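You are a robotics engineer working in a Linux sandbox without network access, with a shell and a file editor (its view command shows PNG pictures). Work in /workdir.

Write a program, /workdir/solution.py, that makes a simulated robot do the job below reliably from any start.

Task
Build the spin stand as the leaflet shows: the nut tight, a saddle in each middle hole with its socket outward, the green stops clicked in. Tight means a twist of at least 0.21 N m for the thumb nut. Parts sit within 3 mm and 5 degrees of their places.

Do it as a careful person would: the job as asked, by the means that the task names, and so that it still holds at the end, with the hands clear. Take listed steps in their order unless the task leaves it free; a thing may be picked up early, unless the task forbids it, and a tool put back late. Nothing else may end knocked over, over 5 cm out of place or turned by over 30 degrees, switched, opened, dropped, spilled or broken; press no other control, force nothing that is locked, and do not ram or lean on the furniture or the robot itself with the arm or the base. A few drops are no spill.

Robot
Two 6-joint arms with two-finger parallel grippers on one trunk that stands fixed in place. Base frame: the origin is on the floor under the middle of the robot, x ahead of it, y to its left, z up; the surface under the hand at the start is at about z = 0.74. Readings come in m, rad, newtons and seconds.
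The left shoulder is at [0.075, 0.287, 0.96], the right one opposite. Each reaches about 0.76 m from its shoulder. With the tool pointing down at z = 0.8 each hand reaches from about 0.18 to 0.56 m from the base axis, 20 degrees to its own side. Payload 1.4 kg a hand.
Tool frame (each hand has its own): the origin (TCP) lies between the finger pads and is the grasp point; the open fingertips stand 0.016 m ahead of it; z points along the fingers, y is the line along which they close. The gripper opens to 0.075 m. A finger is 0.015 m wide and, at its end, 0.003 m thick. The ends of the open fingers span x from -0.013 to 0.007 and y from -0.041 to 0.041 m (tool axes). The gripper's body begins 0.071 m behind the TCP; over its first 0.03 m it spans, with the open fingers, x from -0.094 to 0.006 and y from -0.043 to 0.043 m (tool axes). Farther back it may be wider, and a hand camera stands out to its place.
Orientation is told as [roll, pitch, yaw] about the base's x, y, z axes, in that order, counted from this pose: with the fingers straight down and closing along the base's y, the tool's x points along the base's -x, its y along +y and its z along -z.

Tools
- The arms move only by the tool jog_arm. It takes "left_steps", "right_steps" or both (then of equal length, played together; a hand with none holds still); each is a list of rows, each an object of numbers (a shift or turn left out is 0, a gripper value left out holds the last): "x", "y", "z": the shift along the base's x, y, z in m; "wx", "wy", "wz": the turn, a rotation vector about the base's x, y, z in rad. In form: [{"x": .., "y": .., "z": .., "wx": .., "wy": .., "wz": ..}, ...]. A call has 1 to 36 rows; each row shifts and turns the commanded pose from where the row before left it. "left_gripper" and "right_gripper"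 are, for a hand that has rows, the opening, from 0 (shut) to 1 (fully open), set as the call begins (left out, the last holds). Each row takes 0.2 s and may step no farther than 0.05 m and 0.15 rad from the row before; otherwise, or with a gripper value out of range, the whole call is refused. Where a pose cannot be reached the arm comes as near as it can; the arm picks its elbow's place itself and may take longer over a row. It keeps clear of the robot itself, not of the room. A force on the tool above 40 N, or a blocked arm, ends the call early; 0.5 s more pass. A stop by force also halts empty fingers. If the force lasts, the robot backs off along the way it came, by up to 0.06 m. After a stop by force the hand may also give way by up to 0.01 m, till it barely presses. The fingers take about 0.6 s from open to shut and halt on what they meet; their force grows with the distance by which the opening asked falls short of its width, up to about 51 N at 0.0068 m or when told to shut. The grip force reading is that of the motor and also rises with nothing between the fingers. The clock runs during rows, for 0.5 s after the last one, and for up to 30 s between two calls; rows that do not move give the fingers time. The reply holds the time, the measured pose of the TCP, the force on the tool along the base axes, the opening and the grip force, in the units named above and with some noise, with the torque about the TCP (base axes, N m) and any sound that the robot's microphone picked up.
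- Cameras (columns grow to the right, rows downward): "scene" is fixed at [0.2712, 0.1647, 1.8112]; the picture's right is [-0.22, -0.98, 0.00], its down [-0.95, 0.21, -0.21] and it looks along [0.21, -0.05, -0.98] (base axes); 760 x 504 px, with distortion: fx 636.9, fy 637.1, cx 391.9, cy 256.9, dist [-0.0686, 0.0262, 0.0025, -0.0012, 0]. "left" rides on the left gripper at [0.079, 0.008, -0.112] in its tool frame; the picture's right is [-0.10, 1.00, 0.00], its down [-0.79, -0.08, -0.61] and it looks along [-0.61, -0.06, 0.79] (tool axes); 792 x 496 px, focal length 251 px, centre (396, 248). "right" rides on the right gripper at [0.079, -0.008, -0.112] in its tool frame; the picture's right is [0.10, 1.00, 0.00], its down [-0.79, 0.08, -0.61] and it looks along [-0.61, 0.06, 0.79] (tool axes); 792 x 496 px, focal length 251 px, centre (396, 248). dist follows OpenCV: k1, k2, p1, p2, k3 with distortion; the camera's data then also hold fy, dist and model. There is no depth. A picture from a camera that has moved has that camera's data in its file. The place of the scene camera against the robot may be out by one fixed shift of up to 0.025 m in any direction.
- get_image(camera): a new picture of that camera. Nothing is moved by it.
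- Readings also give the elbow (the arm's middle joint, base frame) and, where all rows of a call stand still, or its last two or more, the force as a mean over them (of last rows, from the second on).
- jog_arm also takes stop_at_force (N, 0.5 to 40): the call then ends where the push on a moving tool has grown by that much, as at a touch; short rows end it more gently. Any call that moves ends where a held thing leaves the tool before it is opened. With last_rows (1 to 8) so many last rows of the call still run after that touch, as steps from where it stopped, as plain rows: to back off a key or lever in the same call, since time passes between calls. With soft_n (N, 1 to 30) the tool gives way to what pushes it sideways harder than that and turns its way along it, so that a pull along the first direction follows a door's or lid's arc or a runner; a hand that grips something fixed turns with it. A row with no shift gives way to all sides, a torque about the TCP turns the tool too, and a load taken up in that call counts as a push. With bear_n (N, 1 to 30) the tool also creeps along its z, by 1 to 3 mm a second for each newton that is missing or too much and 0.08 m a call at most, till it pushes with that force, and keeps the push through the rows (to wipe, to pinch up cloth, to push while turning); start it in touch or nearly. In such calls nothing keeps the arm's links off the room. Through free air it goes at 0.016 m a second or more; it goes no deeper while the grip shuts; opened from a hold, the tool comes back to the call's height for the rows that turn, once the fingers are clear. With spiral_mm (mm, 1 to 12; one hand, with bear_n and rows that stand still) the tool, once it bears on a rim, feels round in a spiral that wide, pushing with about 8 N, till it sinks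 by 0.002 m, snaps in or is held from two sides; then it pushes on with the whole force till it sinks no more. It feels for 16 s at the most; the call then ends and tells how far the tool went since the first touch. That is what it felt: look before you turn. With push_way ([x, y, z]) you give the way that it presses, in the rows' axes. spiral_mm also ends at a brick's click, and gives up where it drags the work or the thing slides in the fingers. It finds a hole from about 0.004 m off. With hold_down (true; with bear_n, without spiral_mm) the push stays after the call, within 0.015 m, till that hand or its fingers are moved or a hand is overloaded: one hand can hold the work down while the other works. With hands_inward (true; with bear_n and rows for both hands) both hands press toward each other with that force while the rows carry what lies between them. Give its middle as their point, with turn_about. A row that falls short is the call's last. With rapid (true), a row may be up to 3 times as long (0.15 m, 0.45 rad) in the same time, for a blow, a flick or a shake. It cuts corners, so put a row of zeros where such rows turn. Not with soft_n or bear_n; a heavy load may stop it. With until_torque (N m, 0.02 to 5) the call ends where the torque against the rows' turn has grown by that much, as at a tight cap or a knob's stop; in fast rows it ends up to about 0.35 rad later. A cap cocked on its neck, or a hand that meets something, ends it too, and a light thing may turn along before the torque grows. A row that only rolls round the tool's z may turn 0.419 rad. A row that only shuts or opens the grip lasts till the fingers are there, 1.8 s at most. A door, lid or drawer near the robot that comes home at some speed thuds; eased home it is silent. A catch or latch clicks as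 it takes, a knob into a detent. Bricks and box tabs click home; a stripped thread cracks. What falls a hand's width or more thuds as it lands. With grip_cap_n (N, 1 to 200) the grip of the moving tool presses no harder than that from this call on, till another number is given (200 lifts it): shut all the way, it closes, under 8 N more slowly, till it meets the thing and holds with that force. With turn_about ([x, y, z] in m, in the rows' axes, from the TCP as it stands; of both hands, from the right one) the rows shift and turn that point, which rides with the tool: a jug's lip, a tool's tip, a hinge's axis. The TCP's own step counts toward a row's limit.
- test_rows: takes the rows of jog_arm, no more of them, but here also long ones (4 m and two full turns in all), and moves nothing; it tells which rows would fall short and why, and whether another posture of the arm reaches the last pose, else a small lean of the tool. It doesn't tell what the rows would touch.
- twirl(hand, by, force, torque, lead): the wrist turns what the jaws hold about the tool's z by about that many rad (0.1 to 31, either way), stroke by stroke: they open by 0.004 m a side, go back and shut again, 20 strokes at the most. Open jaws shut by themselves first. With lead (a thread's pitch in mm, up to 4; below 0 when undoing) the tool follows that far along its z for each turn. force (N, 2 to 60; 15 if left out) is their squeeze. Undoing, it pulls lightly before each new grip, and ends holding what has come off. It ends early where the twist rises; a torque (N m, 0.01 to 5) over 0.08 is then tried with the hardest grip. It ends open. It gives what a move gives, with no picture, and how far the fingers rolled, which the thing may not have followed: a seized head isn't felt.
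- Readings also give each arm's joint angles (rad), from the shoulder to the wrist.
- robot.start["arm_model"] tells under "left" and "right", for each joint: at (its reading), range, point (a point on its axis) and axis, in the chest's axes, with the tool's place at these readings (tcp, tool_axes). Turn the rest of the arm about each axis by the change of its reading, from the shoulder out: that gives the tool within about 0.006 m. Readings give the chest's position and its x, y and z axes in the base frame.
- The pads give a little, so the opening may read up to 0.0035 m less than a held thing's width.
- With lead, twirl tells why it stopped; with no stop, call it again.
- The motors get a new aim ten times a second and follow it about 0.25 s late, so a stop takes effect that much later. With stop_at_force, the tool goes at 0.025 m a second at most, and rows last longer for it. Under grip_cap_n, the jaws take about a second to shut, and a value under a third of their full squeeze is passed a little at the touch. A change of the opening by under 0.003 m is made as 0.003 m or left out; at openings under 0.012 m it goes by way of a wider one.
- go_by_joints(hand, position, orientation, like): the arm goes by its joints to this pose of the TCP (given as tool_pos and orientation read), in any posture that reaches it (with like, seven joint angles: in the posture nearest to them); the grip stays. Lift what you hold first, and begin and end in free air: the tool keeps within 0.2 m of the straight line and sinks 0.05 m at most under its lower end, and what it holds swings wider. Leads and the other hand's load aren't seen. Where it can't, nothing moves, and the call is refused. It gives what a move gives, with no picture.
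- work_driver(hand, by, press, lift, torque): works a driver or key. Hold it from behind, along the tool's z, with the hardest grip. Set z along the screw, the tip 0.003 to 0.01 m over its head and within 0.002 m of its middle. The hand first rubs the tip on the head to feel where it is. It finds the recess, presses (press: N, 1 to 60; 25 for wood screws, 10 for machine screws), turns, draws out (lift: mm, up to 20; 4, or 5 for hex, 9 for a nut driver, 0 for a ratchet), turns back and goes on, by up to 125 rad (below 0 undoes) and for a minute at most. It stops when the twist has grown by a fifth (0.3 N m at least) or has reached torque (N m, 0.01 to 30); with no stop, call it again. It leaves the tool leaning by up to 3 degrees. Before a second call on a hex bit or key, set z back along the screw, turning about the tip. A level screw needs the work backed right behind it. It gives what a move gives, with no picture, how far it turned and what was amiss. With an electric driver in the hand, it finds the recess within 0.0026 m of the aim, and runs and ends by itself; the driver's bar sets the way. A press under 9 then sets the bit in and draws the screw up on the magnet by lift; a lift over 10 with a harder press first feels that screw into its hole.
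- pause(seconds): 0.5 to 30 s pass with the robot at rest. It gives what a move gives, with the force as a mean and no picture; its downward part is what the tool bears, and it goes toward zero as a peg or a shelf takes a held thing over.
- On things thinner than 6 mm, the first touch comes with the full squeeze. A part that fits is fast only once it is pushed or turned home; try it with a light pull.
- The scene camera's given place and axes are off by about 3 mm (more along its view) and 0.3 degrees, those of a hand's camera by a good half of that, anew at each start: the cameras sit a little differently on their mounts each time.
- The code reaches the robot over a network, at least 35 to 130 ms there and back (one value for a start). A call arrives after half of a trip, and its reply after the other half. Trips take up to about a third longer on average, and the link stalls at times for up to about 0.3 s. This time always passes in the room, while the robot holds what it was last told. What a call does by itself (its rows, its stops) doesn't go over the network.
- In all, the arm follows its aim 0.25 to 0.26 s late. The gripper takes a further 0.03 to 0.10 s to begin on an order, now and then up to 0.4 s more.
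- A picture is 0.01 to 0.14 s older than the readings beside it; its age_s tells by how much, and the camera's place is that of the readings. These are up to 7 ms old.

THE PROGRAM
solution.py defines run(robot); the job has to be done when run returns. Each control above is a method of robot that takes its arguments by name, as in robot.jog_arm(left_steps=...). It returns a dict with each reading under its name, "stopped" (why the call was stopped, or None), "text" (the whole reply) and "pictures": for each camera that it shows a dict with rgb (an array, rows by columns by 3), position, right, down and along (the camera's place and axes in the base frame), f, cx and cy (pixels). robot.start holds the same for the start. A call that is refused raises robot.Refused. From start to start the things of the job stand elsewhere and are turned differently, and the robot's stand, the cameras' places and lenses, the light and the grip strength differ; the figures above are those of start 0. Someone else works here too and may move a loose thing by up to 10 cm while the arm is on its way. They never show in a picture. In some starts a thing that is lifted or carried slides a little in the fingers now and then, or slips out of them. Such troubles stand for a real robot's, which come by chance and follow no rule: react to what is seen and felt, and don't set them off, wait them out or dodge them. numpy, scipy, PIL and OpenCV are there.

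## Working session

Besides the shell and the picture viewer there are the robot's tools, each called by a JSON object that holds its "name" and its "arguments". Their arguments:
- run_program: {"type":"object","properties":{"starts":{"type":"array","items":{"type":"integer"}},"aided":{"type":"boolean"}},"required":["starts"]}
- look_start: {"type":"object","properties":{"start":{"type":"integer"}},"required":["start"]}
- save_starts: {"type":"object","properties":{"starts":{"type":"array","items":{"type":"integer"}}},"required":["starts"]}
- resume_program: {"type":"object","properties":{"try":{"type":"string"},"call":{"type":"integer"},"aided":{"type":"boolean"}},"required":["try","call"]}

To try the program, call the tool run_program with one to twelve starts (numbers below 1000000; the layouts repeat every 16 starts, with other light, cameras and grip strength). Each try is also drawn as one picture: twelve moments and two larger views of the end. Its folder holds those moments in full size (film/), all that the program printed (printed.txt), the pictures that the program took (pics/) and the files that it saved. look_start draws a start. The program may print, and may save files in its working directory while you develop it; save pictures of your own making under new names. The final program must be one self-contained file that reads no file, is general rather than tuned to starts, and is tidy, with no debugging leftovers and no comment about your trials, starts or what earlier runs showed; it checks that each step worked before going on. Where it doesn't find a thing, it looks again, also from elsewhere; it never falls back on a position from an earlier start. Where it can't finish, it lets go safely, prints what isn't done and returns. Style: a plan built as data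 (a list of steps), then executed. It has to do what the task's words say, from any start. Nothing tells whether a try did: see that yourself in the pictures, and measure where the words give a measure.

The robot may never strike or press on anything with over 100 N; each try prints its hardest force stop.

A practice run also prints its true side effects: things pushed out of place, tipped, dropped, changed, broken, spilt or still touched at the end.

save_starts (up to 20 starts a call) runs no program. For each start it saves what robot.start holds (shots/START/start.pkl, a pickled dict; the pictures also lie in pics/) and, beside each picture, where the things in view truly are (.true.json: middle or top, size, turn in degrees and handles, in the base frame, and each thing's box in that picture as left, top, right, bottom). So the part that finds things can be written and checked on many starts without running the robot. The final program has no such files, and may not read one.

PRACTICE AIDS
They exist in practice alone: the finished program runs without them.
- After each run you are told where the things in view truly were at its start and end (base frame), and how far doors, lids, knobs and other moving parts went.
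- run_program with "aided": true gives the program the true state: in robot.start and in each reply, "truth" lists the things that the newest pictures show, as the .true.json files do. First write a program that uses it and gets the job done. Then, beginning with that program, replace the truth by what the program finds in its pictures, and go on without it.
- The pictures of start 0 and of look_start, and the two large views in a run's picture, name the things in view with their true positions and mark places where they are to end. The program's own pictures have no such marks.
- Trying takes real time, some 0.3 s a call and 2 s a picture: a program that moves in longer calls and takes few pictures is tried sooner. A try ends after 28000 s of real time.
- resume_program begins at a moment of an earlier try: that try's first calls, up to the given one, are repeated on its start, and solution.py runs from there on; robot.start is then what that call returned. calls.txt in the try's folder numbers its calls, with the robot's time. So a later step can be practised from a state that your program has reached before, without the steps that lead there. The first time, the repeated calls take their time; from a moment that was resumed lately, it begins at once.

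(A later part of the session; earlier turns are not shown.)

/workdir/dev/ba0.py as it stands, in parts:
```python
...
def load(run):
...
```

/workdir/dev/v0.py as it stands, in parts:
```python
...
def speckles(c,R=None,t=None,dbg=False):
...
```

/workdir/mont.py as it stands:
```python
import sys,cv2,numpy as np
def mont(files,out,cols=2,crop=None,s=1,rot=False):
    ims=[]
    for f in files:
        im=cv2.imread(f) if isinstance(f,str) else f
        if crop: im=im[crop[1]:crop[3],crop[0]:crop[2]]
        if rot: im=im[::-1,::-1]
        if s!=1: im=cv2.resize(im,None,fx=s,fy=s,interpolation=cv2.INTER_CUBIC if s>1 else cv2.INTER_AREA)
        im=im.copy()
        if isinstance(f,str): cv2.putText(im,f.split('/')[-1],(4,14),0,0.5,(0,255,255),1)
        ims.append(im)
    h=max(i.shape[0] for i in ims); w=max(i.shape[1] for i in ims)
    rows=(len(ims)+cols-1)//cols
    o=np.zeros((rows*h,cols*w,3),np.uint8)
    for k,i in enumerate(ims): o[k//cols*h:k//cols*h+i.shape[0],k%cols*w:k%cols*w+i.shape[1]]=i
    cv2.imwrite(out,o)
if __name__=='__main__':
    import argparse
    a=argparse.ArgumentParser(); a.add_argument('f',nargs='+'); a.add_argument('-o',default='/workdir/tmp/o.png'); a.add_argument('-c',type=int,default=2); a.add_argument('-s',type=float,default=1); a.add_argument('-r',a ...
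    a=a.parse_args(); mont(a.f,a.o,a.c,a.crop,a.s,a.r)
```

View /workdir/tmp/a.png

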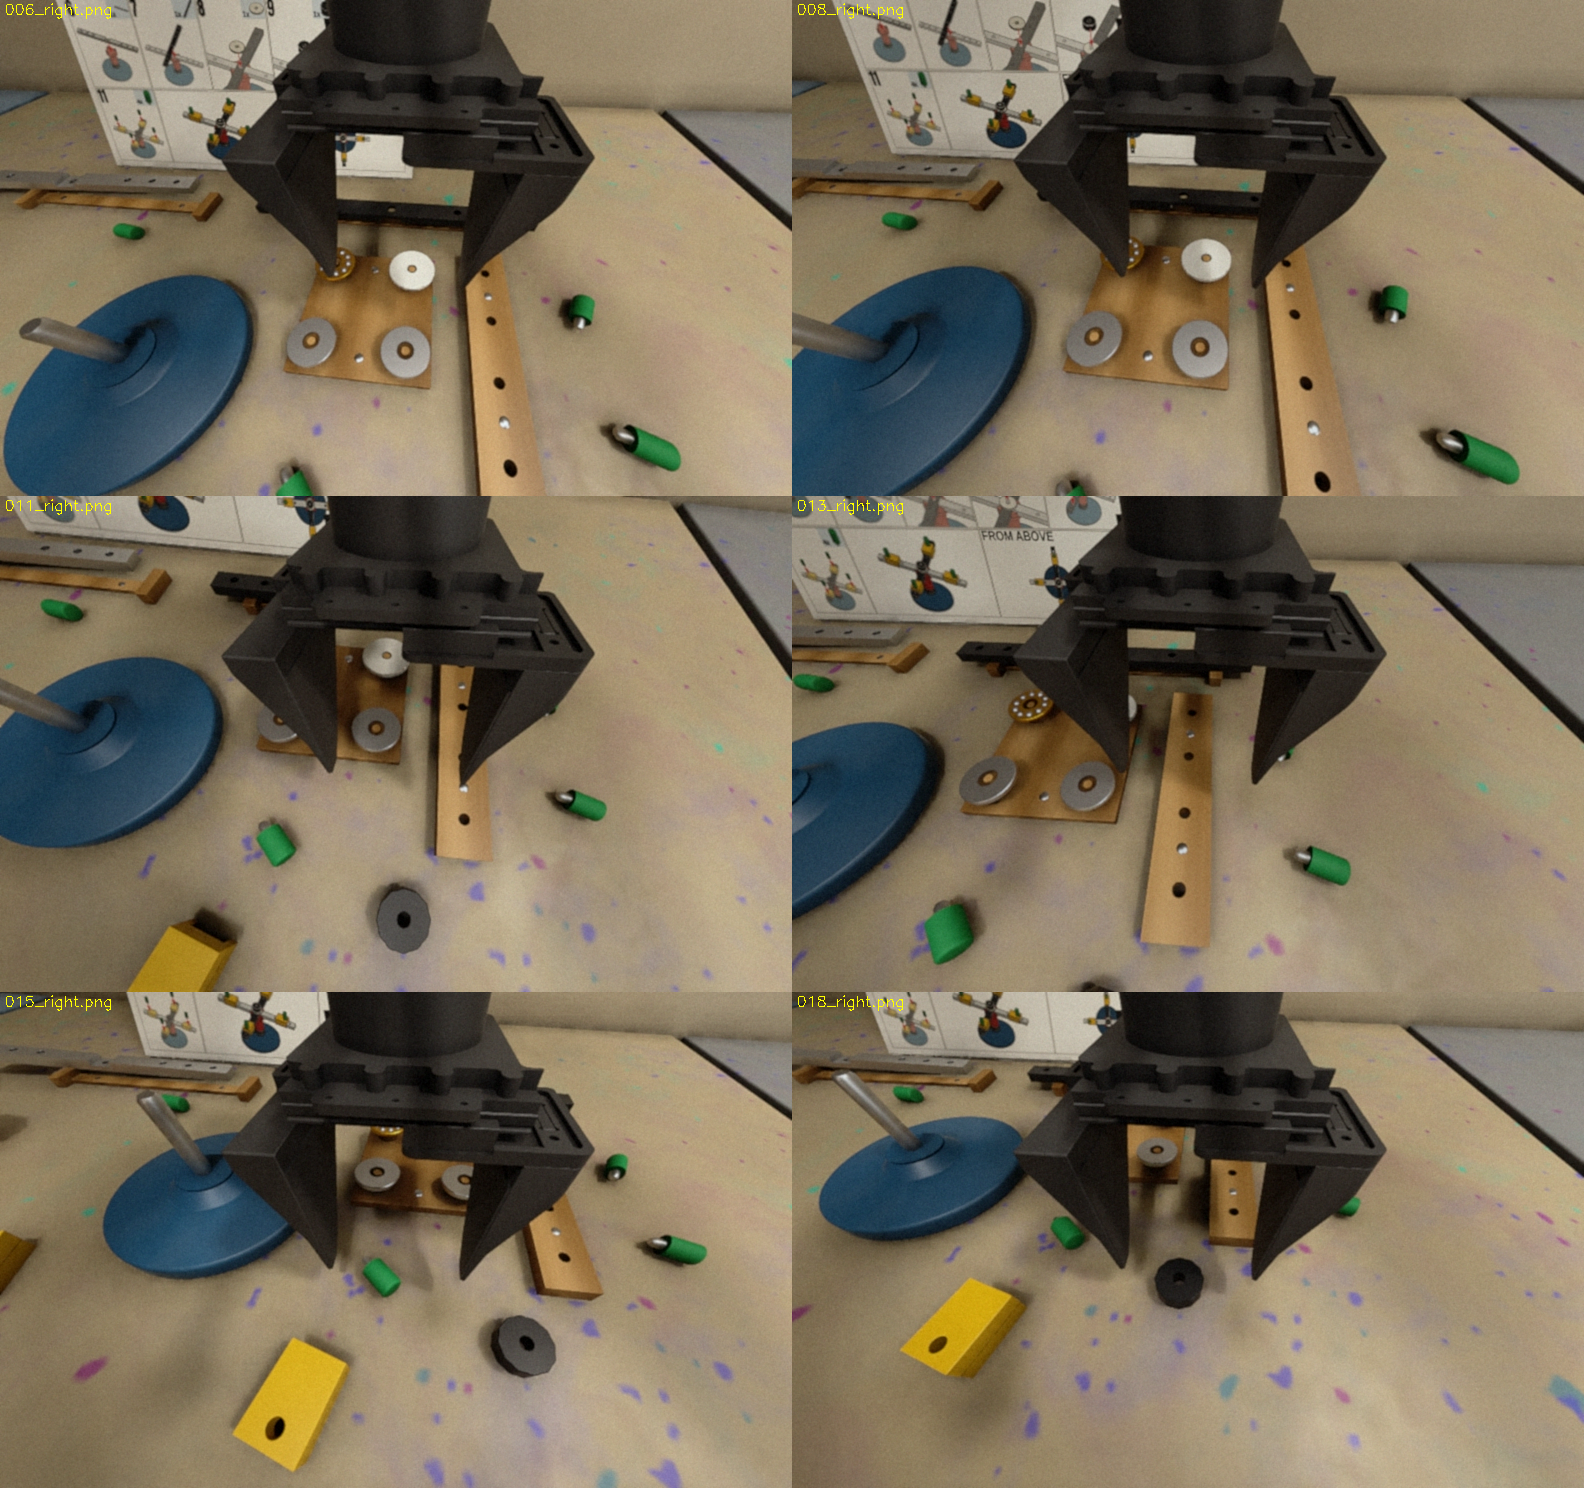

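View /workdir/tmp/b.png

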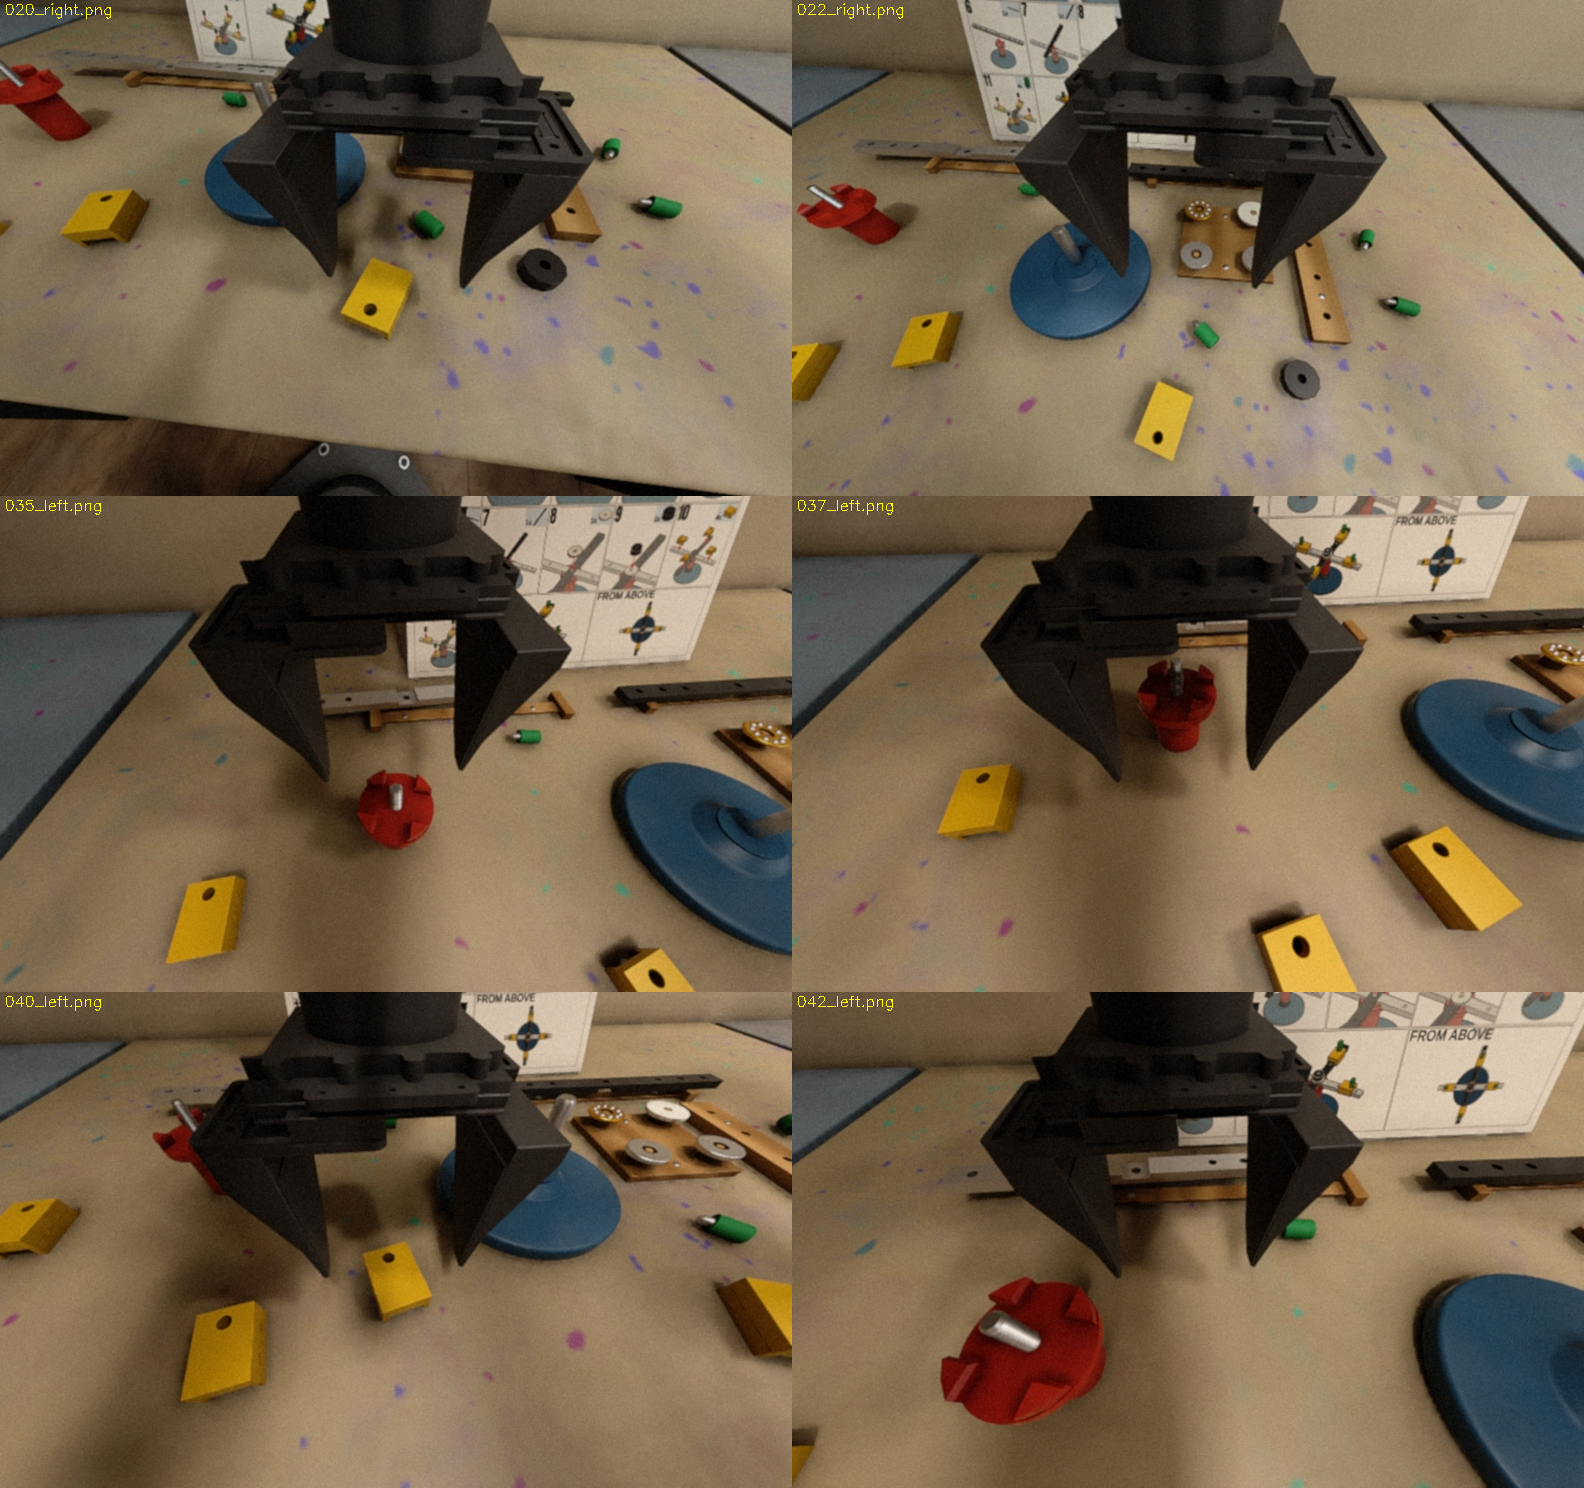

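View /workdir/tmp/m0.png

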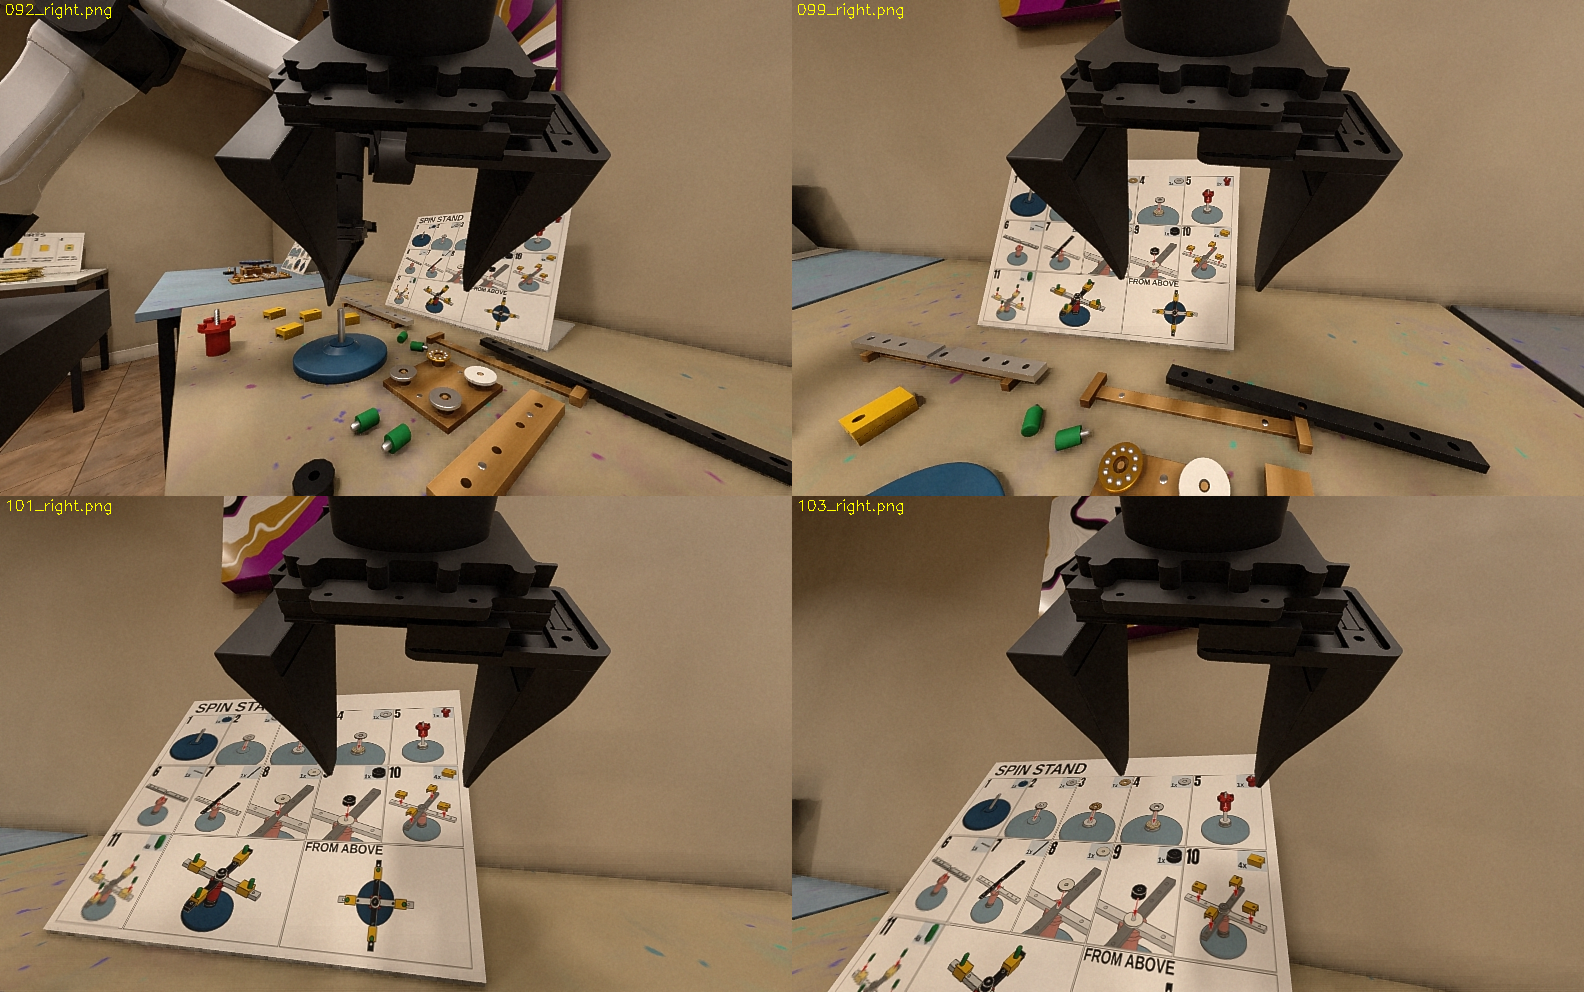

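```bash
cd /workdir; python3 - <<'E'
import cv2,numpy as np
from mont import mont
def g(f,crop,s,gam=0.55):
    im=cv2.imread(f)[::-1,::-1]; im=im[crop[1]:crop[3],crop[0]:crop[2]]
    im=(255*(im/255.)**gam).astype(np.uint8)
    return cv2.resize(im,None,fx=s,fy=s,interpolation=cv2.INTER_CUBIC)
mont([g(f'runs/005_start2/pics/{n}_right.png',(200,0,620,320),1.9) for n in ['066','068','070','073']],'tmp/a.png',2)
mont([g(f'runs/005_start2/pics/{n}_right.png',(0,0,792,496),1,0.7) for n in ['078','081','085','088','095']],'tmp/b.png',2)
E
```

```text
(no output)
```

View /workdir/tmp/a.png

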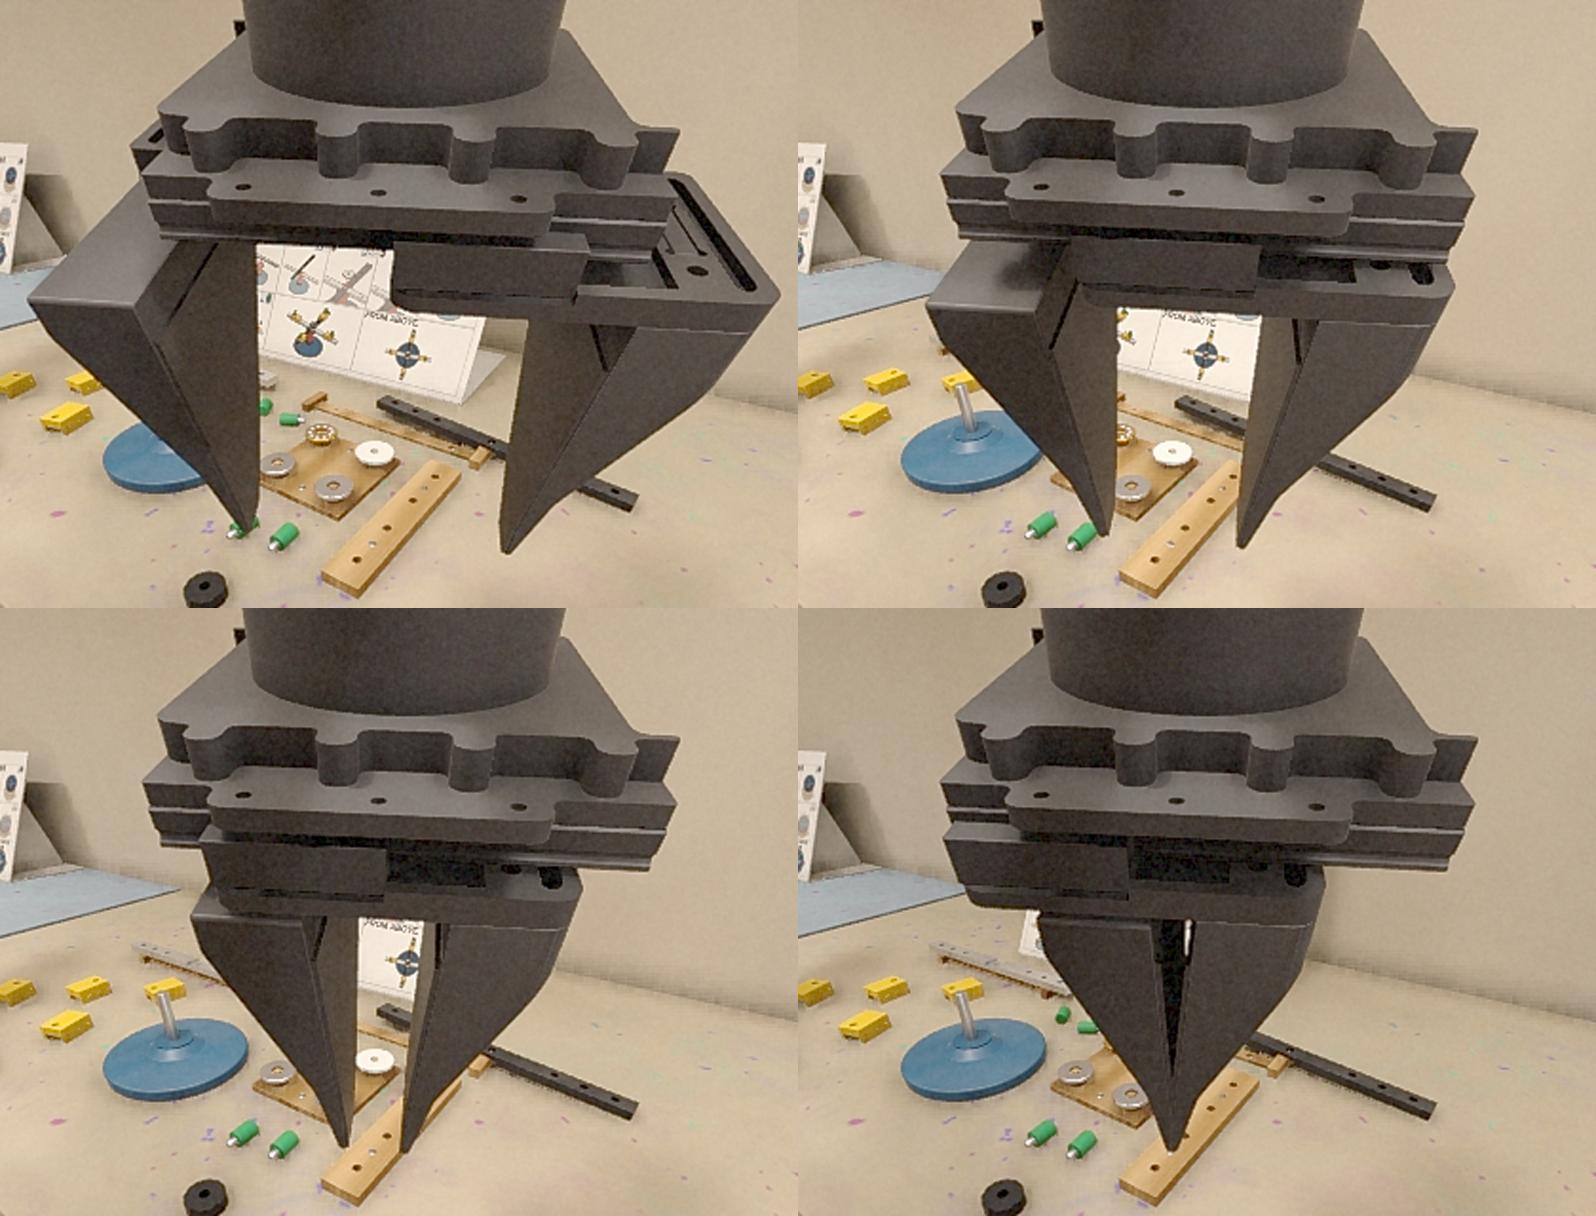

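View /workdir/tmp/b.png

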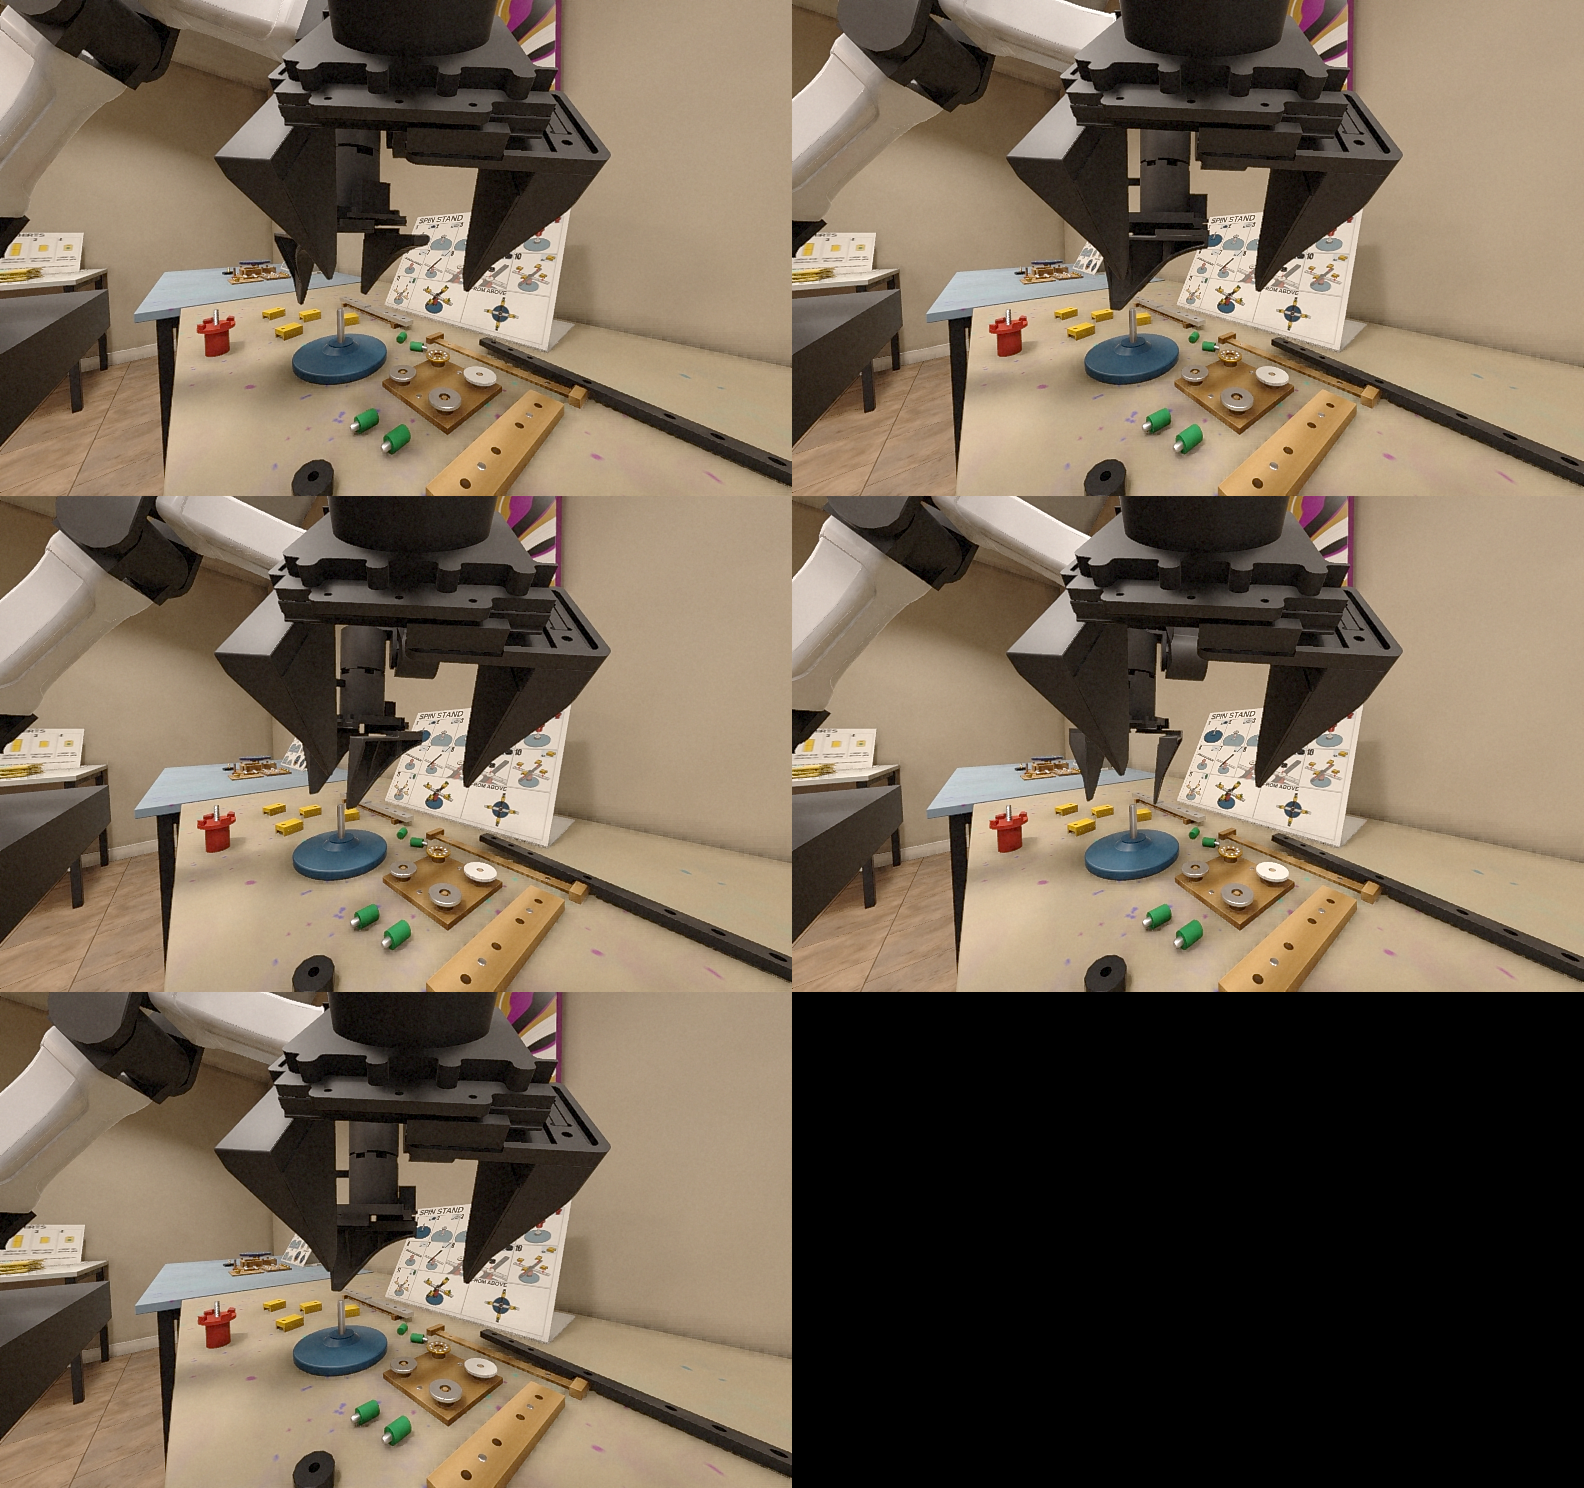

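```bash
cd /workdir; python3 - <<'E'
import pickle,numpy as np
np.set_printoptions(precision=5,suppress=True,linewidth=200)
s=pickle.load(open('shots/0/start.pkl','rb'))
print([k for k in s])
for h in ['left','right']:
    print(h,s['arm_model'][h])
for h,c in s['pictures'].items(): print(h,{k:v for k,v in c.items() if k!='rgb'})
for i in range(16):
    s=pickle.load(open(f'shots/{i}/start.pkl','rb')); print(i,[(round(c['f'],1),c['cx'],c['cy'],c['rgb'].shape[:2]) for c in s['pictures'].values()], np.round(s['pictures']['scene']['position'],2), s['chest position'] if 'chest position' in s else '')
E
```

```text
['stopped', 'text', 'time', 'left_tool_pos', 'left_orientation', 'left_force', 'left_torque', 'left_opening', 'left_grasp_force', 'left_joint angles', 'left_elbow', 'right_tool_pos', 'right_orientation', 'right_force', 'right_torque', 'right_opening', 'right_grasp_force', 'right_joint angles', 'right_elbow', 'chest position', 'chest axes', 'pictures', 'arm_model']
left {'at': [0.69743, 0.14957, 0.0, 1.55142, 1.43222, 1.56155, 0.68749], 'range': [[-2.58309, 3.01942], [-1.53589, 2.05949], [0.0, 0.0], [0.03491, 3.05433], [-1.53589, 1.53589], [0.03491, 3.10669], [-2.05949, 2.05949]], 'point': [[0.06, 0.3, -0.0409], [0.0753, 0.2871, 0.0], [0.0753, 0.2871, 0.0], [0.1055, 0.2619, 0.2611], [0.2977, 0.1009, 0.2887], [0.3284, 0.0751, 0.215], [0.2982, 0.1, 0.1794]], 'axis': [[0.0, 0.0, -1.0], [0.6422, 0.7665, 0.0], [0.0, 0.0, 0.0], [0.6422, 0.7665, 0.0], [0.6422, 0.7665, 0.0], [0.7665, -0.6422, 0.0084], [-0.0005, 0.0124, 0.9999]], 'slides': [False, False, False, False, False, False, False], 'tcp': [0.2542, 0.0988, 0.0484], 'tool_axes': [[-1.0, 0.01, -0.0006], [0.01, 0.9999, -0.0124], [0.0005, -0.0124, -0.9999]]}
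right {'at': [0.54262, 0.27663, 0.0, 1.58301, 1.27636, 1.57324, 0.5325], 'range': [[-2.58309, 3.01942], [-1.53589, 2.05949], [0.0, 0.0], [0.03491, 3.05433], [-1.53589, 1.53589], [0.03491, 3.10669], [-2.05949, 2.05949]], 'point': [[0.06, -0.3, -0.0409], [0.0771, -0.2897, 0.0], [0.0771, -0.2897, 0.0], [0.1389, -0.2524, 0.254], [0.3546, -0.1223, 0.2417], [0.3888, -0.1017, 0.1679], [0.3552, -0.1221, 0.1324]], 'axis': [[0.0, 0.0, 1.0], [-0.5164, 0.8564, 0.0], [0.0, 0.0, 0.0], [-0.5164, 0.8564, 0.0], [-0.5164, 0.8564, 0.0], [-0.8563, -0.5164, -0.0057], [0.0061, 0.0009, -1.0]], 'slides': [False, False, False, False, False, False, False], 'tcp': [0.312, -0.1224, 0.0011], 'tool_axes': [[-0.9999, -0.01, -0.0061], [-0.01, 1.0, 0.0008], [0.0061, 0.0009, -1.0]]}
scene {'position': array([0.2712, 0.1647, 1.8112]), 'right': array([-0.2156, -0.9765,  0.    ]), 'down': array([-0.9544,  0.2108, -0.2113]), 'along': array([ 0.2063, -0.0456, -0.9774]), 'f': 636.9, 'cx': 391.9, 'cy': 256.9, 'fy': 637.1, 'dist': array([-0.0686,  0.0262,  0.0025, -0.0012,  0.    ]), 'model': 'radial', 'age_s': 0.115}
right {'position': array([ 0.2326, -0.1313,  1.0732]), 'right': array([-0.1101,  0.9939,  0.0002]), 'down': array([0.7817, 0.0865, 0.6176]), 'along': array([ 0.6138,  0.0682, -0.7865]), 'f': 250.6, 'cx': 396.0, 'cy': 248.0, 'age_s': 0.107}
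left {'position': array([0.175 , 0.1092, 1.1206]), 'right': array([ 0.1051,  0.9944, -0.0123]), 'down': array([ 0.7856, -0.0754,  0.6141]), 'along': array([ 0.6097, -0.0742, -0.7892]), 'f': 250.6, 'cx': 396.0, 'cy': 248.0, 'age_s': 0.12}
0 [(636.9, 391.9, 256.9, (504, 760)), (250.6, 396.0, 248.0, (496, 792)), (250.6, 396.0, 248.0, (496, 792))] [0.27 0.16 1.81] [-0.0001, 0.0001, 0.9599]
1 [(623.3, 391.9, 256.9, (504, 760)), (250.6, 396.0, 248.0, (496, 792)), (250.6, 396.0, 248.0, (496, 792))] [0.14 0.23 1.85] [-0.0001, -0.0, 0.9601]
2 [(640.8, 391.9, 256.9, (504, 760)), (250.6, 396.0, 248.0, (496, 792)), (250.6, 396.0, 248.0, (496, 792))] [0.21 0.21 1.84] [-0.0, 0.0001, 0.96]
3 [(640.8, 391.9, 256.9, (504, 760)), (250.6, 396.0, 248.0, (496, 792)), (250.6, 396.0, 248.0, (496, 792))] [0.14 0.29 2.13] [0.0, 0.0001, 0.9601]
4 [(640.8, 391.9, 256.9, (504, 760)), (250.6, 396.0, 248.0, (496, 792)), (250.6, 396.0, 248.0, (496, 792))] [ 0.04 -0.21  1.8 ] [0.0002, -0.0, 0.9601]
5 [(580.9, 391.9, 256.9, (504, 760)), (250.6, 396.0, 248.0, (496, 792)), (250.6, 396.0, 248.0, (496, 792))] [0.32 0.22 1.79] [-0.0001, -0.0001, 0.96]
6 [(628.0, 391.9, 256.9, (504, 760)), (250.6, 396.0, 248.0, (496, 792)), (250.6, 396.0, 248.0, (496, 792))] [0.23 0.08 1.84] [0.0001, -0.0001, 0.96]
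7 [(640.8, 391.9, 256.9, (504, 760)), (250.6, 396.0, 248.0, (496, 792)), (250.6, 396.0, 248.0, (496, 792))] [0.13 0.4  2.12] [0.0, 0.0001, 0.96]
8 [(640.8, 391.9, 256.9, (504, 760)), (250.6, 396.0, 248.0, (496, 792)), (250.6, 396.0, 248.0, (496, 792))] [0.08 0.3  2.05] [0.0001, 0.0, 0.9601]
9 [(590.3, 391.9, 256.9, (504, 760)), (250.6, 396.0, 248.0, (496, 792)), (250.6, 396.0, 248.0, (496, 792))] [ 0.32 -0.13  1.84] [0.0, -0.0001, 0.96]
10 [(640.8, 391.9, 256.9, (504, 760)), (250.6, 396.0, 248.0, (496, 792)), (250.6, 396.0, 248.0, (496, 792))] [-0.04 -0.66  1.9 ] [0.0001, 0.0, 0.96]
11 [(629.3, 391.9, 256.9, (504, 760)), (250.6, 396.0, 248.0, (496, 792)), (250.6, 396.0, 248.0, (496, 792))] [0.14 0.34 2.04] [-0.0001, -0.0, 0.9598]
12 [(525.6, 391.9, 256.9, (504, 760)), (250.6, 396.0, 248.0, (496, 792)), (250.6, 396.0, 248.0, (496, 792))] [ 0.29 -0.14  1.83] [0.0001, -0.0, 0.9601]
13 [(452.6, 391.9, 256.9, (504, 760)), (250.6, 396.0, 248.0, (496, 792)), (250.6, 396.0, 248.0, (496, 792))] [0.3  0.08 1.77] [0.0, 0.0002, 0.96]
14 [(574.4, 391.9, 256.9, (504, 760)), (250.6, 396.0, 248.0, (496, 792)), (250.6, 396.0, 248.0, (496, 792))] [0.24 0.03 1.89] [-0.0001, 0.0001, 0.9599]
15 [(474.7, 391.9, 256.9, (504, 760)), (250.6, 396.0, 248.0, (496, 792)), (250.6, 396.0, 248.0, (496, 792))] [0.31 0.3  1.79] [0.0, -0.0001, 0.9599]
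```

```bash
mkdir -p /workdir/src && cd /workdir && cat > src/a_geometry.py <<'E'
"""Builds the spin stand of the leaflet with two soft arms and their hand cameras.

The arms' readings are some degrees off, so every hand picture is placed on a map of the
table's speckles. Parts are found by fitting models of their edges, also while they are held.
"""
import itertools
from dataclasses import dataclass, field

import cv2
import numpy as np
from scipy.spatial import ConvexHull, cKDTree
from scipy.spatial.transform import Rotation

MM = 0.001
DEG = np.pi / 180
TABLE = 0.74
X, Y, Z = np.eye(3)


class Trouble(Exception):
    """A step did not work."""


# ---------------------------------------------------------------- poses (4 x 4 matrices)

def turn(vector):
    """Rotation matrices of rotation vectors."""
    return Rotation.from_rotvec(vector).as_matrix()


def turn_vector(matrix):
    return Rotation.from_matrix(matrix).as_rotvec()


def pose(place=(0, 0, 0), axes=np.eye(3)):
    place, axes = np.asarray(place, float), np.asarray(axes, float)
    result = np.zeros(np.broadcast_shapes(place.shape[:-1], axes.shape[:-2]) + (4, 4))
    result[..., :3, :3], result[..., :3, 3], result[..., 3, 3] = axes, place, 1
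    return result


def flat_pose(place, yaw):
    return pose(place, turn(np.multiply.outer(yaw, Z)))


def inverse(frame):
    axes = np.swapaxes(frame[..., :3, :3], -1, -2)
    return pose(-(axes @ frame[..., :3, 3:])[..., 0], axes)


def carry(frame, points):
    """Points given in a frame, told in its parent's axes."""
    return np.asarray(points) @ np.swapaxes(frame[..., :3, :3], -1, -2) + (
        frame[:3, 3] if frame.ndim == 2 else frame[..., None, :3, 3])


def nudged(frame, step):
    """The frame shifted by step[:3] and turned about its origin by step[3:], in outer axes."""
    step = np.asarray(step, float)
    return pose(frame[..., :3, 3] + step[..., :3], turn(step[..., 3:]) @ frame[..., :3, :3])


def shifted(frame, shift):
    return pose(frame[..., :3, 3] + shift, frame[..., :3, :3])


def step_between(start, end):
    """The step that nudges one frame onto another."""
    spin = turn_vector(end[..., :3, :3] @ np.swapaxes(start[..., :3, :3], -1, -2))
    return np.concatenate([end[..., :3, 3] - start[..., :3, 3], spin], -1)


def cross_matrix(vector):
    return np.cross(np.eye(3), np.asarray(vector)[..., None, :])


def length(vector):
    return np.linalg.norm(vector, axis=-1)


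def unit(vector):
    return vector / np.maximum(length(vector), 1e-12)[..., None]


def wrap(angle, period=2 * np.pi):
    return (angle + period / 2) % period - period / 2


def yaw_of(frame):
    return np.arctan2(frame[..., 1, 0], frame[..., 0, 0])


def spread(shift, spin):
    """Covariance of a step from the standard deviations of its shift and its turn."""
    return np.diag(np.r_[np.broadcast_to(shift, 3), np.broadcast_to(spin, 3)] ** 2)


E
cat > src/b_kinematics.py <<'E'
# ---------------------------------------------------------------- the arms' links
# Joint angles are counted from the pose with the upper arm upright, the forearm ahead and the
# tool straight down, about the axes below, alike for both arms.

JOINT_AXES = np.array([Z, Y, Y, Y, X, Z])
LINKS = np.array([[0.02, 0, 0], [0, 0, 0.264], [0.245, 0, 0.06], [0, 0, -0.074], [0, 0, 0],
                  [-0.044, 0, -0.1663]])
JOINT_RANGE = np.array([[-2.0, 2.0], [-1.0, 2.0], [-1.08, 1.45], [-1.53, 1.53], [-1.53, 1.53],
                        [-2.05, 2.05]])
JOINT_STIFFNESS = np.array([80.0, 80, 80, 10, 10, 10])
SHOULDER = {"left": np.array([0.06, 0.3, 0.96]), "right": np.array([0.06, -0.3, 0.96])}
TOOL_DOWN = np.diag([-1.0, 1, -1])


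def link_frames(side, joints):
    """The places and the axes of the six joints, and the tool's pose."""
    joints = np.asarray(joints)
    place = np.broadcast_to(SHOULDER[side], joints.shape[:-1] + (3,))
    axes, places, directions = np.eye(3), [], []
    for index, (axis, link) in enumerate(zip(JOINT_AXES, LINKS)):
        axes = axes @ turn(np.multiply.outer(joints[..., index], axis))
        places.append(place)
        directions.append(axes @ axis)
        place = place + axes @ link
    return np.stack(places, -2), np.stack(directions, -2), pose(place, axes @ TOOL_DOWN)


def forward(side, joints):
    return link_frames(side, joints)[2]


def jacobian(side, joints, point=None):
    """How the joints shift a point that rides on the tool, and turn the tool."""
    places, directions, tool = link_frames(side, joints)
    point = tool[:3, 3] if point is None else point
    return np.vstack([np.cross(directions, point - places).T, directions.T])


def solve_joints(side, tool):
    """Joint angles for tool poses. A pose out of reach gives an elbow beyond its range."""
    axes = tool[..., :3, :3] @ TOOL_DOWN
    wrist = tool[..., :3, 3] - axes @ LINKS[5] - SHOULDER[side]
    swing = np.arctan2(wrist[..., 1], wrist[..., 0])
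    local = turn(np.multiply.outer(-swing, Z)) @ axes
    pitch = np.arctan2(local[..., 0, 2], local[..., 2, 2])
    roll = -np.arcsin(np.clip(local[..., 1, 2], -1, 1))
    spin = np.arctan2(local[..., 1, 0], local[..., 1, 1])
    out = length(wrist[..., :2]) - LINKS[0, 0] - LINKS[3, 2] * np.sin(pitch)
    up = wrist[..., 2] - LINKS[3, 2] * np.cos(pitch)
    upper, fore = length(LINKS[1]), length(LINKS[2])
    cosine = (out ** 2 + up ** 2 - upper ** 2 - fore ** 2) / (2 * upper * fore)
    bend = np.arccos(np.clip(cosine, -1, 1))
    lift = np.arctan2(out, up) - np.arctan2(fore * np.sin(bend), upper + fore * np.cos(bend))
    elbow = bend - np.arctan2(LINKS[2, 0], LINKS[2, 2])
    return np.stack([swing, lift, elbow - np.maximum(cosine - 1, 0), pitch - lift - elbow, roll, spin], -1)


def joint_room(joints):
    """How far the joints are from the nearest end of their ranges."""
    return np.minimum(joints - JOINT_RANGE[:, 0], JOINT_RANGE[:, 1] - joints).min(-1)


def tool_axes(yaw, lean=0.0, roll=0.0):
    """The tool heading along yaw, its fingers leaning that way by lean and sideways by roll."""
    return (turn(np.multiply.outer(yaw, Z)) @ turn(np.multiply.outer(-lean, Y))
            @ turn(np.multiply.outer(roll, X)) @ TOOL_DOWN)


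def read_tool(reply, side):
    axes = Rotation.from_euler("xyz", reply[side + "_orientation"]).as_matrix() @ TOOL_DOWN
    return pose(reply[side + "_tool_pos"], axes)


E
cat > build.py <<'E'
"""Joins src/*.py into one module. python3 build.py [final]"""
import glob,sys
def source(): return ''.join(open(f).read() for f in sorted(glob.glob('/workdir/src/[a-z]_*.py'))).rstrip()+'\n'
if __name__=='__main__':
    open('/workdir/dev/lib.py','w').write(source())
    if sys.argv[1:]==['final']: open('/workdir/solution.py','w').write(source())
E
python3 build.py; cat > tmp/t1.py <<'E'
import sys; sys.path.insert(0,'/workdir/dev')
from lib import *
import pickle
np.set_printoptions(precision=4,suppress=True,linewidth=200)
log=pickle.load(open('/workdir/runs/004_start0/log.pkl','rb'))
S={'left':np.array([-1,1,1,1,1,1]),'right':np.array([1,1,1,1,-1,-1])}
E=[];TAU={'left':[],'right':[]}
for n,kw,r in log:
    if 'time' not in r: continue
    for h in S:
        q=np.array(r[h+'_joint angles'])[[0,1,3,4,5,6]]; t=S[h]*(q-[0,0,np.pi/2,np.pi/2,np.pi/2,0])
        T=read_tool(r,h); t2=solve_joints(h,T)
        E.append(np.r_[step_between(forward(h,t),T),t2-t,step_between(forward(h,t2),T)])
        if r.get('_h')==h:
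            tc=S[h]*(r['_qc']-[0,0,np.pi/2,np.pi/2,np.pi/2,0])
            TAU[h].append(np.r_[tc-t2,jacobian(h,t2).T@np.r_[r[h+'_force'],r[h+'_torque']]])
E=np.array(E); print(E.mean(0),E.std(0))
for h in S:
    A=np.array(TAU[h])
    for j in range(6): 
        c=np.polyfit(A[:,j],A[:,6+j],1); print(h,j,c,np.corrcoef(A[:,j],A[:,6+j])[0,1].round(2),A[:,j].mean().round(4),A[:,j].std().round(4),A[:,6+j].std().round(3))
for h in S:
  for i in range(4):
    s=pickle.load(open(f'/workdir/shots/{i}/start.pkl','rb')); c=s['pictures'][h]
    print(h,(inverse(read_tool(s,h))@pose(c['position'],np.array([c['right'],c['down'],c['along']]).T))[:3].T.ravel())
E
python3 tmp/t1.py
```

```text
[ 0.0001  0.0001  0.0001 -0.0001 -0.0005  0.0004  0.0003  0.0002 -0.0007  0.0002 -0.0003  0.0001  0.      0.      0.     -0.      0.      0.    ] [0.0002 0.0002 0.0003 0.0009 0.001  0.001  0.0007 0.001  0.0015 0.0012 0.001  0.0008 0.     0.     0.     0.     0.     0.    ]
left 0 [-0.1714  0.0033] -0.0 0.0008 0.0024 0.328
left 1 [49.3129  0.0225] 0.67 0.0 0.0072 0.525
left 2 [-49.7013  -0.4652] -0.32 -0.0046 0.0103 1.582
left 3 [ 7.8011 -0.2059] 0.06 0.0019 0.0103 1.282
left 4 [-1.5109 -0.0024] -0.12 -0.0016 0.0088 0.114
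left 5 [-5.9886  0.0034] -0.41 -0.0028 0.0099 0.146
right 0 [ 5.2729 -0.0067] 0.04 -0.0005 0.002 0.273
right 1 [-5.4075  0.1291] -0.03 -0.0027 0.0039 0.722
right 2 [30.1331  0.0495] 0.08 0.0019 0.0042 1.509
right 3 [43.0723  0.098 ] 0.22 -0.0012 0.0058 1.133
right 4 [-5.235  -0.0103] -0.3 -0.0024 0.0066 0.116
right 5 [-5.3237  0.0072] -0.35 -0.0014 0.0078 0.121
left [-0.0942  0.9956  0.0004 -0.7864 -0.0741 -0.6133 -0.6105 -0.058   0.79    0.0793  0.0081 -0.1123]
left [-0.0968  0.9952  0.0006 -0.7874 -0.0763 -0.6117 -0.6087 -0.0597  0.7912  0.0797  0.0076 -0.1126]
left [-0.0977  0.9952  0.0004 -0.7861 -0.0769 -0.6133 -0.6104 -0.0601  0.7898  0.0788  0.0072 -0.1121]
left [-0.0944  0.9955 -0.0004 -0.7876 -0.0749 -0.6117 -0.609  -0.0574  0.7911  0.0796  0.0073 -0.1125]
right [ 0.1002  0.995  -0.0009 -0.7868  0.0787 -0.6121 -0.6089  0.0621  0.7908  0.0786 -0.008  -0.1126]
right [ 0.0977  0.9953 -0.0016 -0.7881  0.0764 -0.6108 -0.6078  0.061   0.7918  0.0783 -0.0076 -0.1128]
right [ 0.0963  0.9954  0.0001 -0.7874  0.0763 -0.6118 -0.6089  0.059   0.7911  0.0794 -0.0073 -0.113 ]
right [ 0.0991  0.9952 -0.0012 -0.7875  0.0777 -0.6115 -0.6085  0.0616  0.7912  0.0782 -0.0073 -0.113 ]
```

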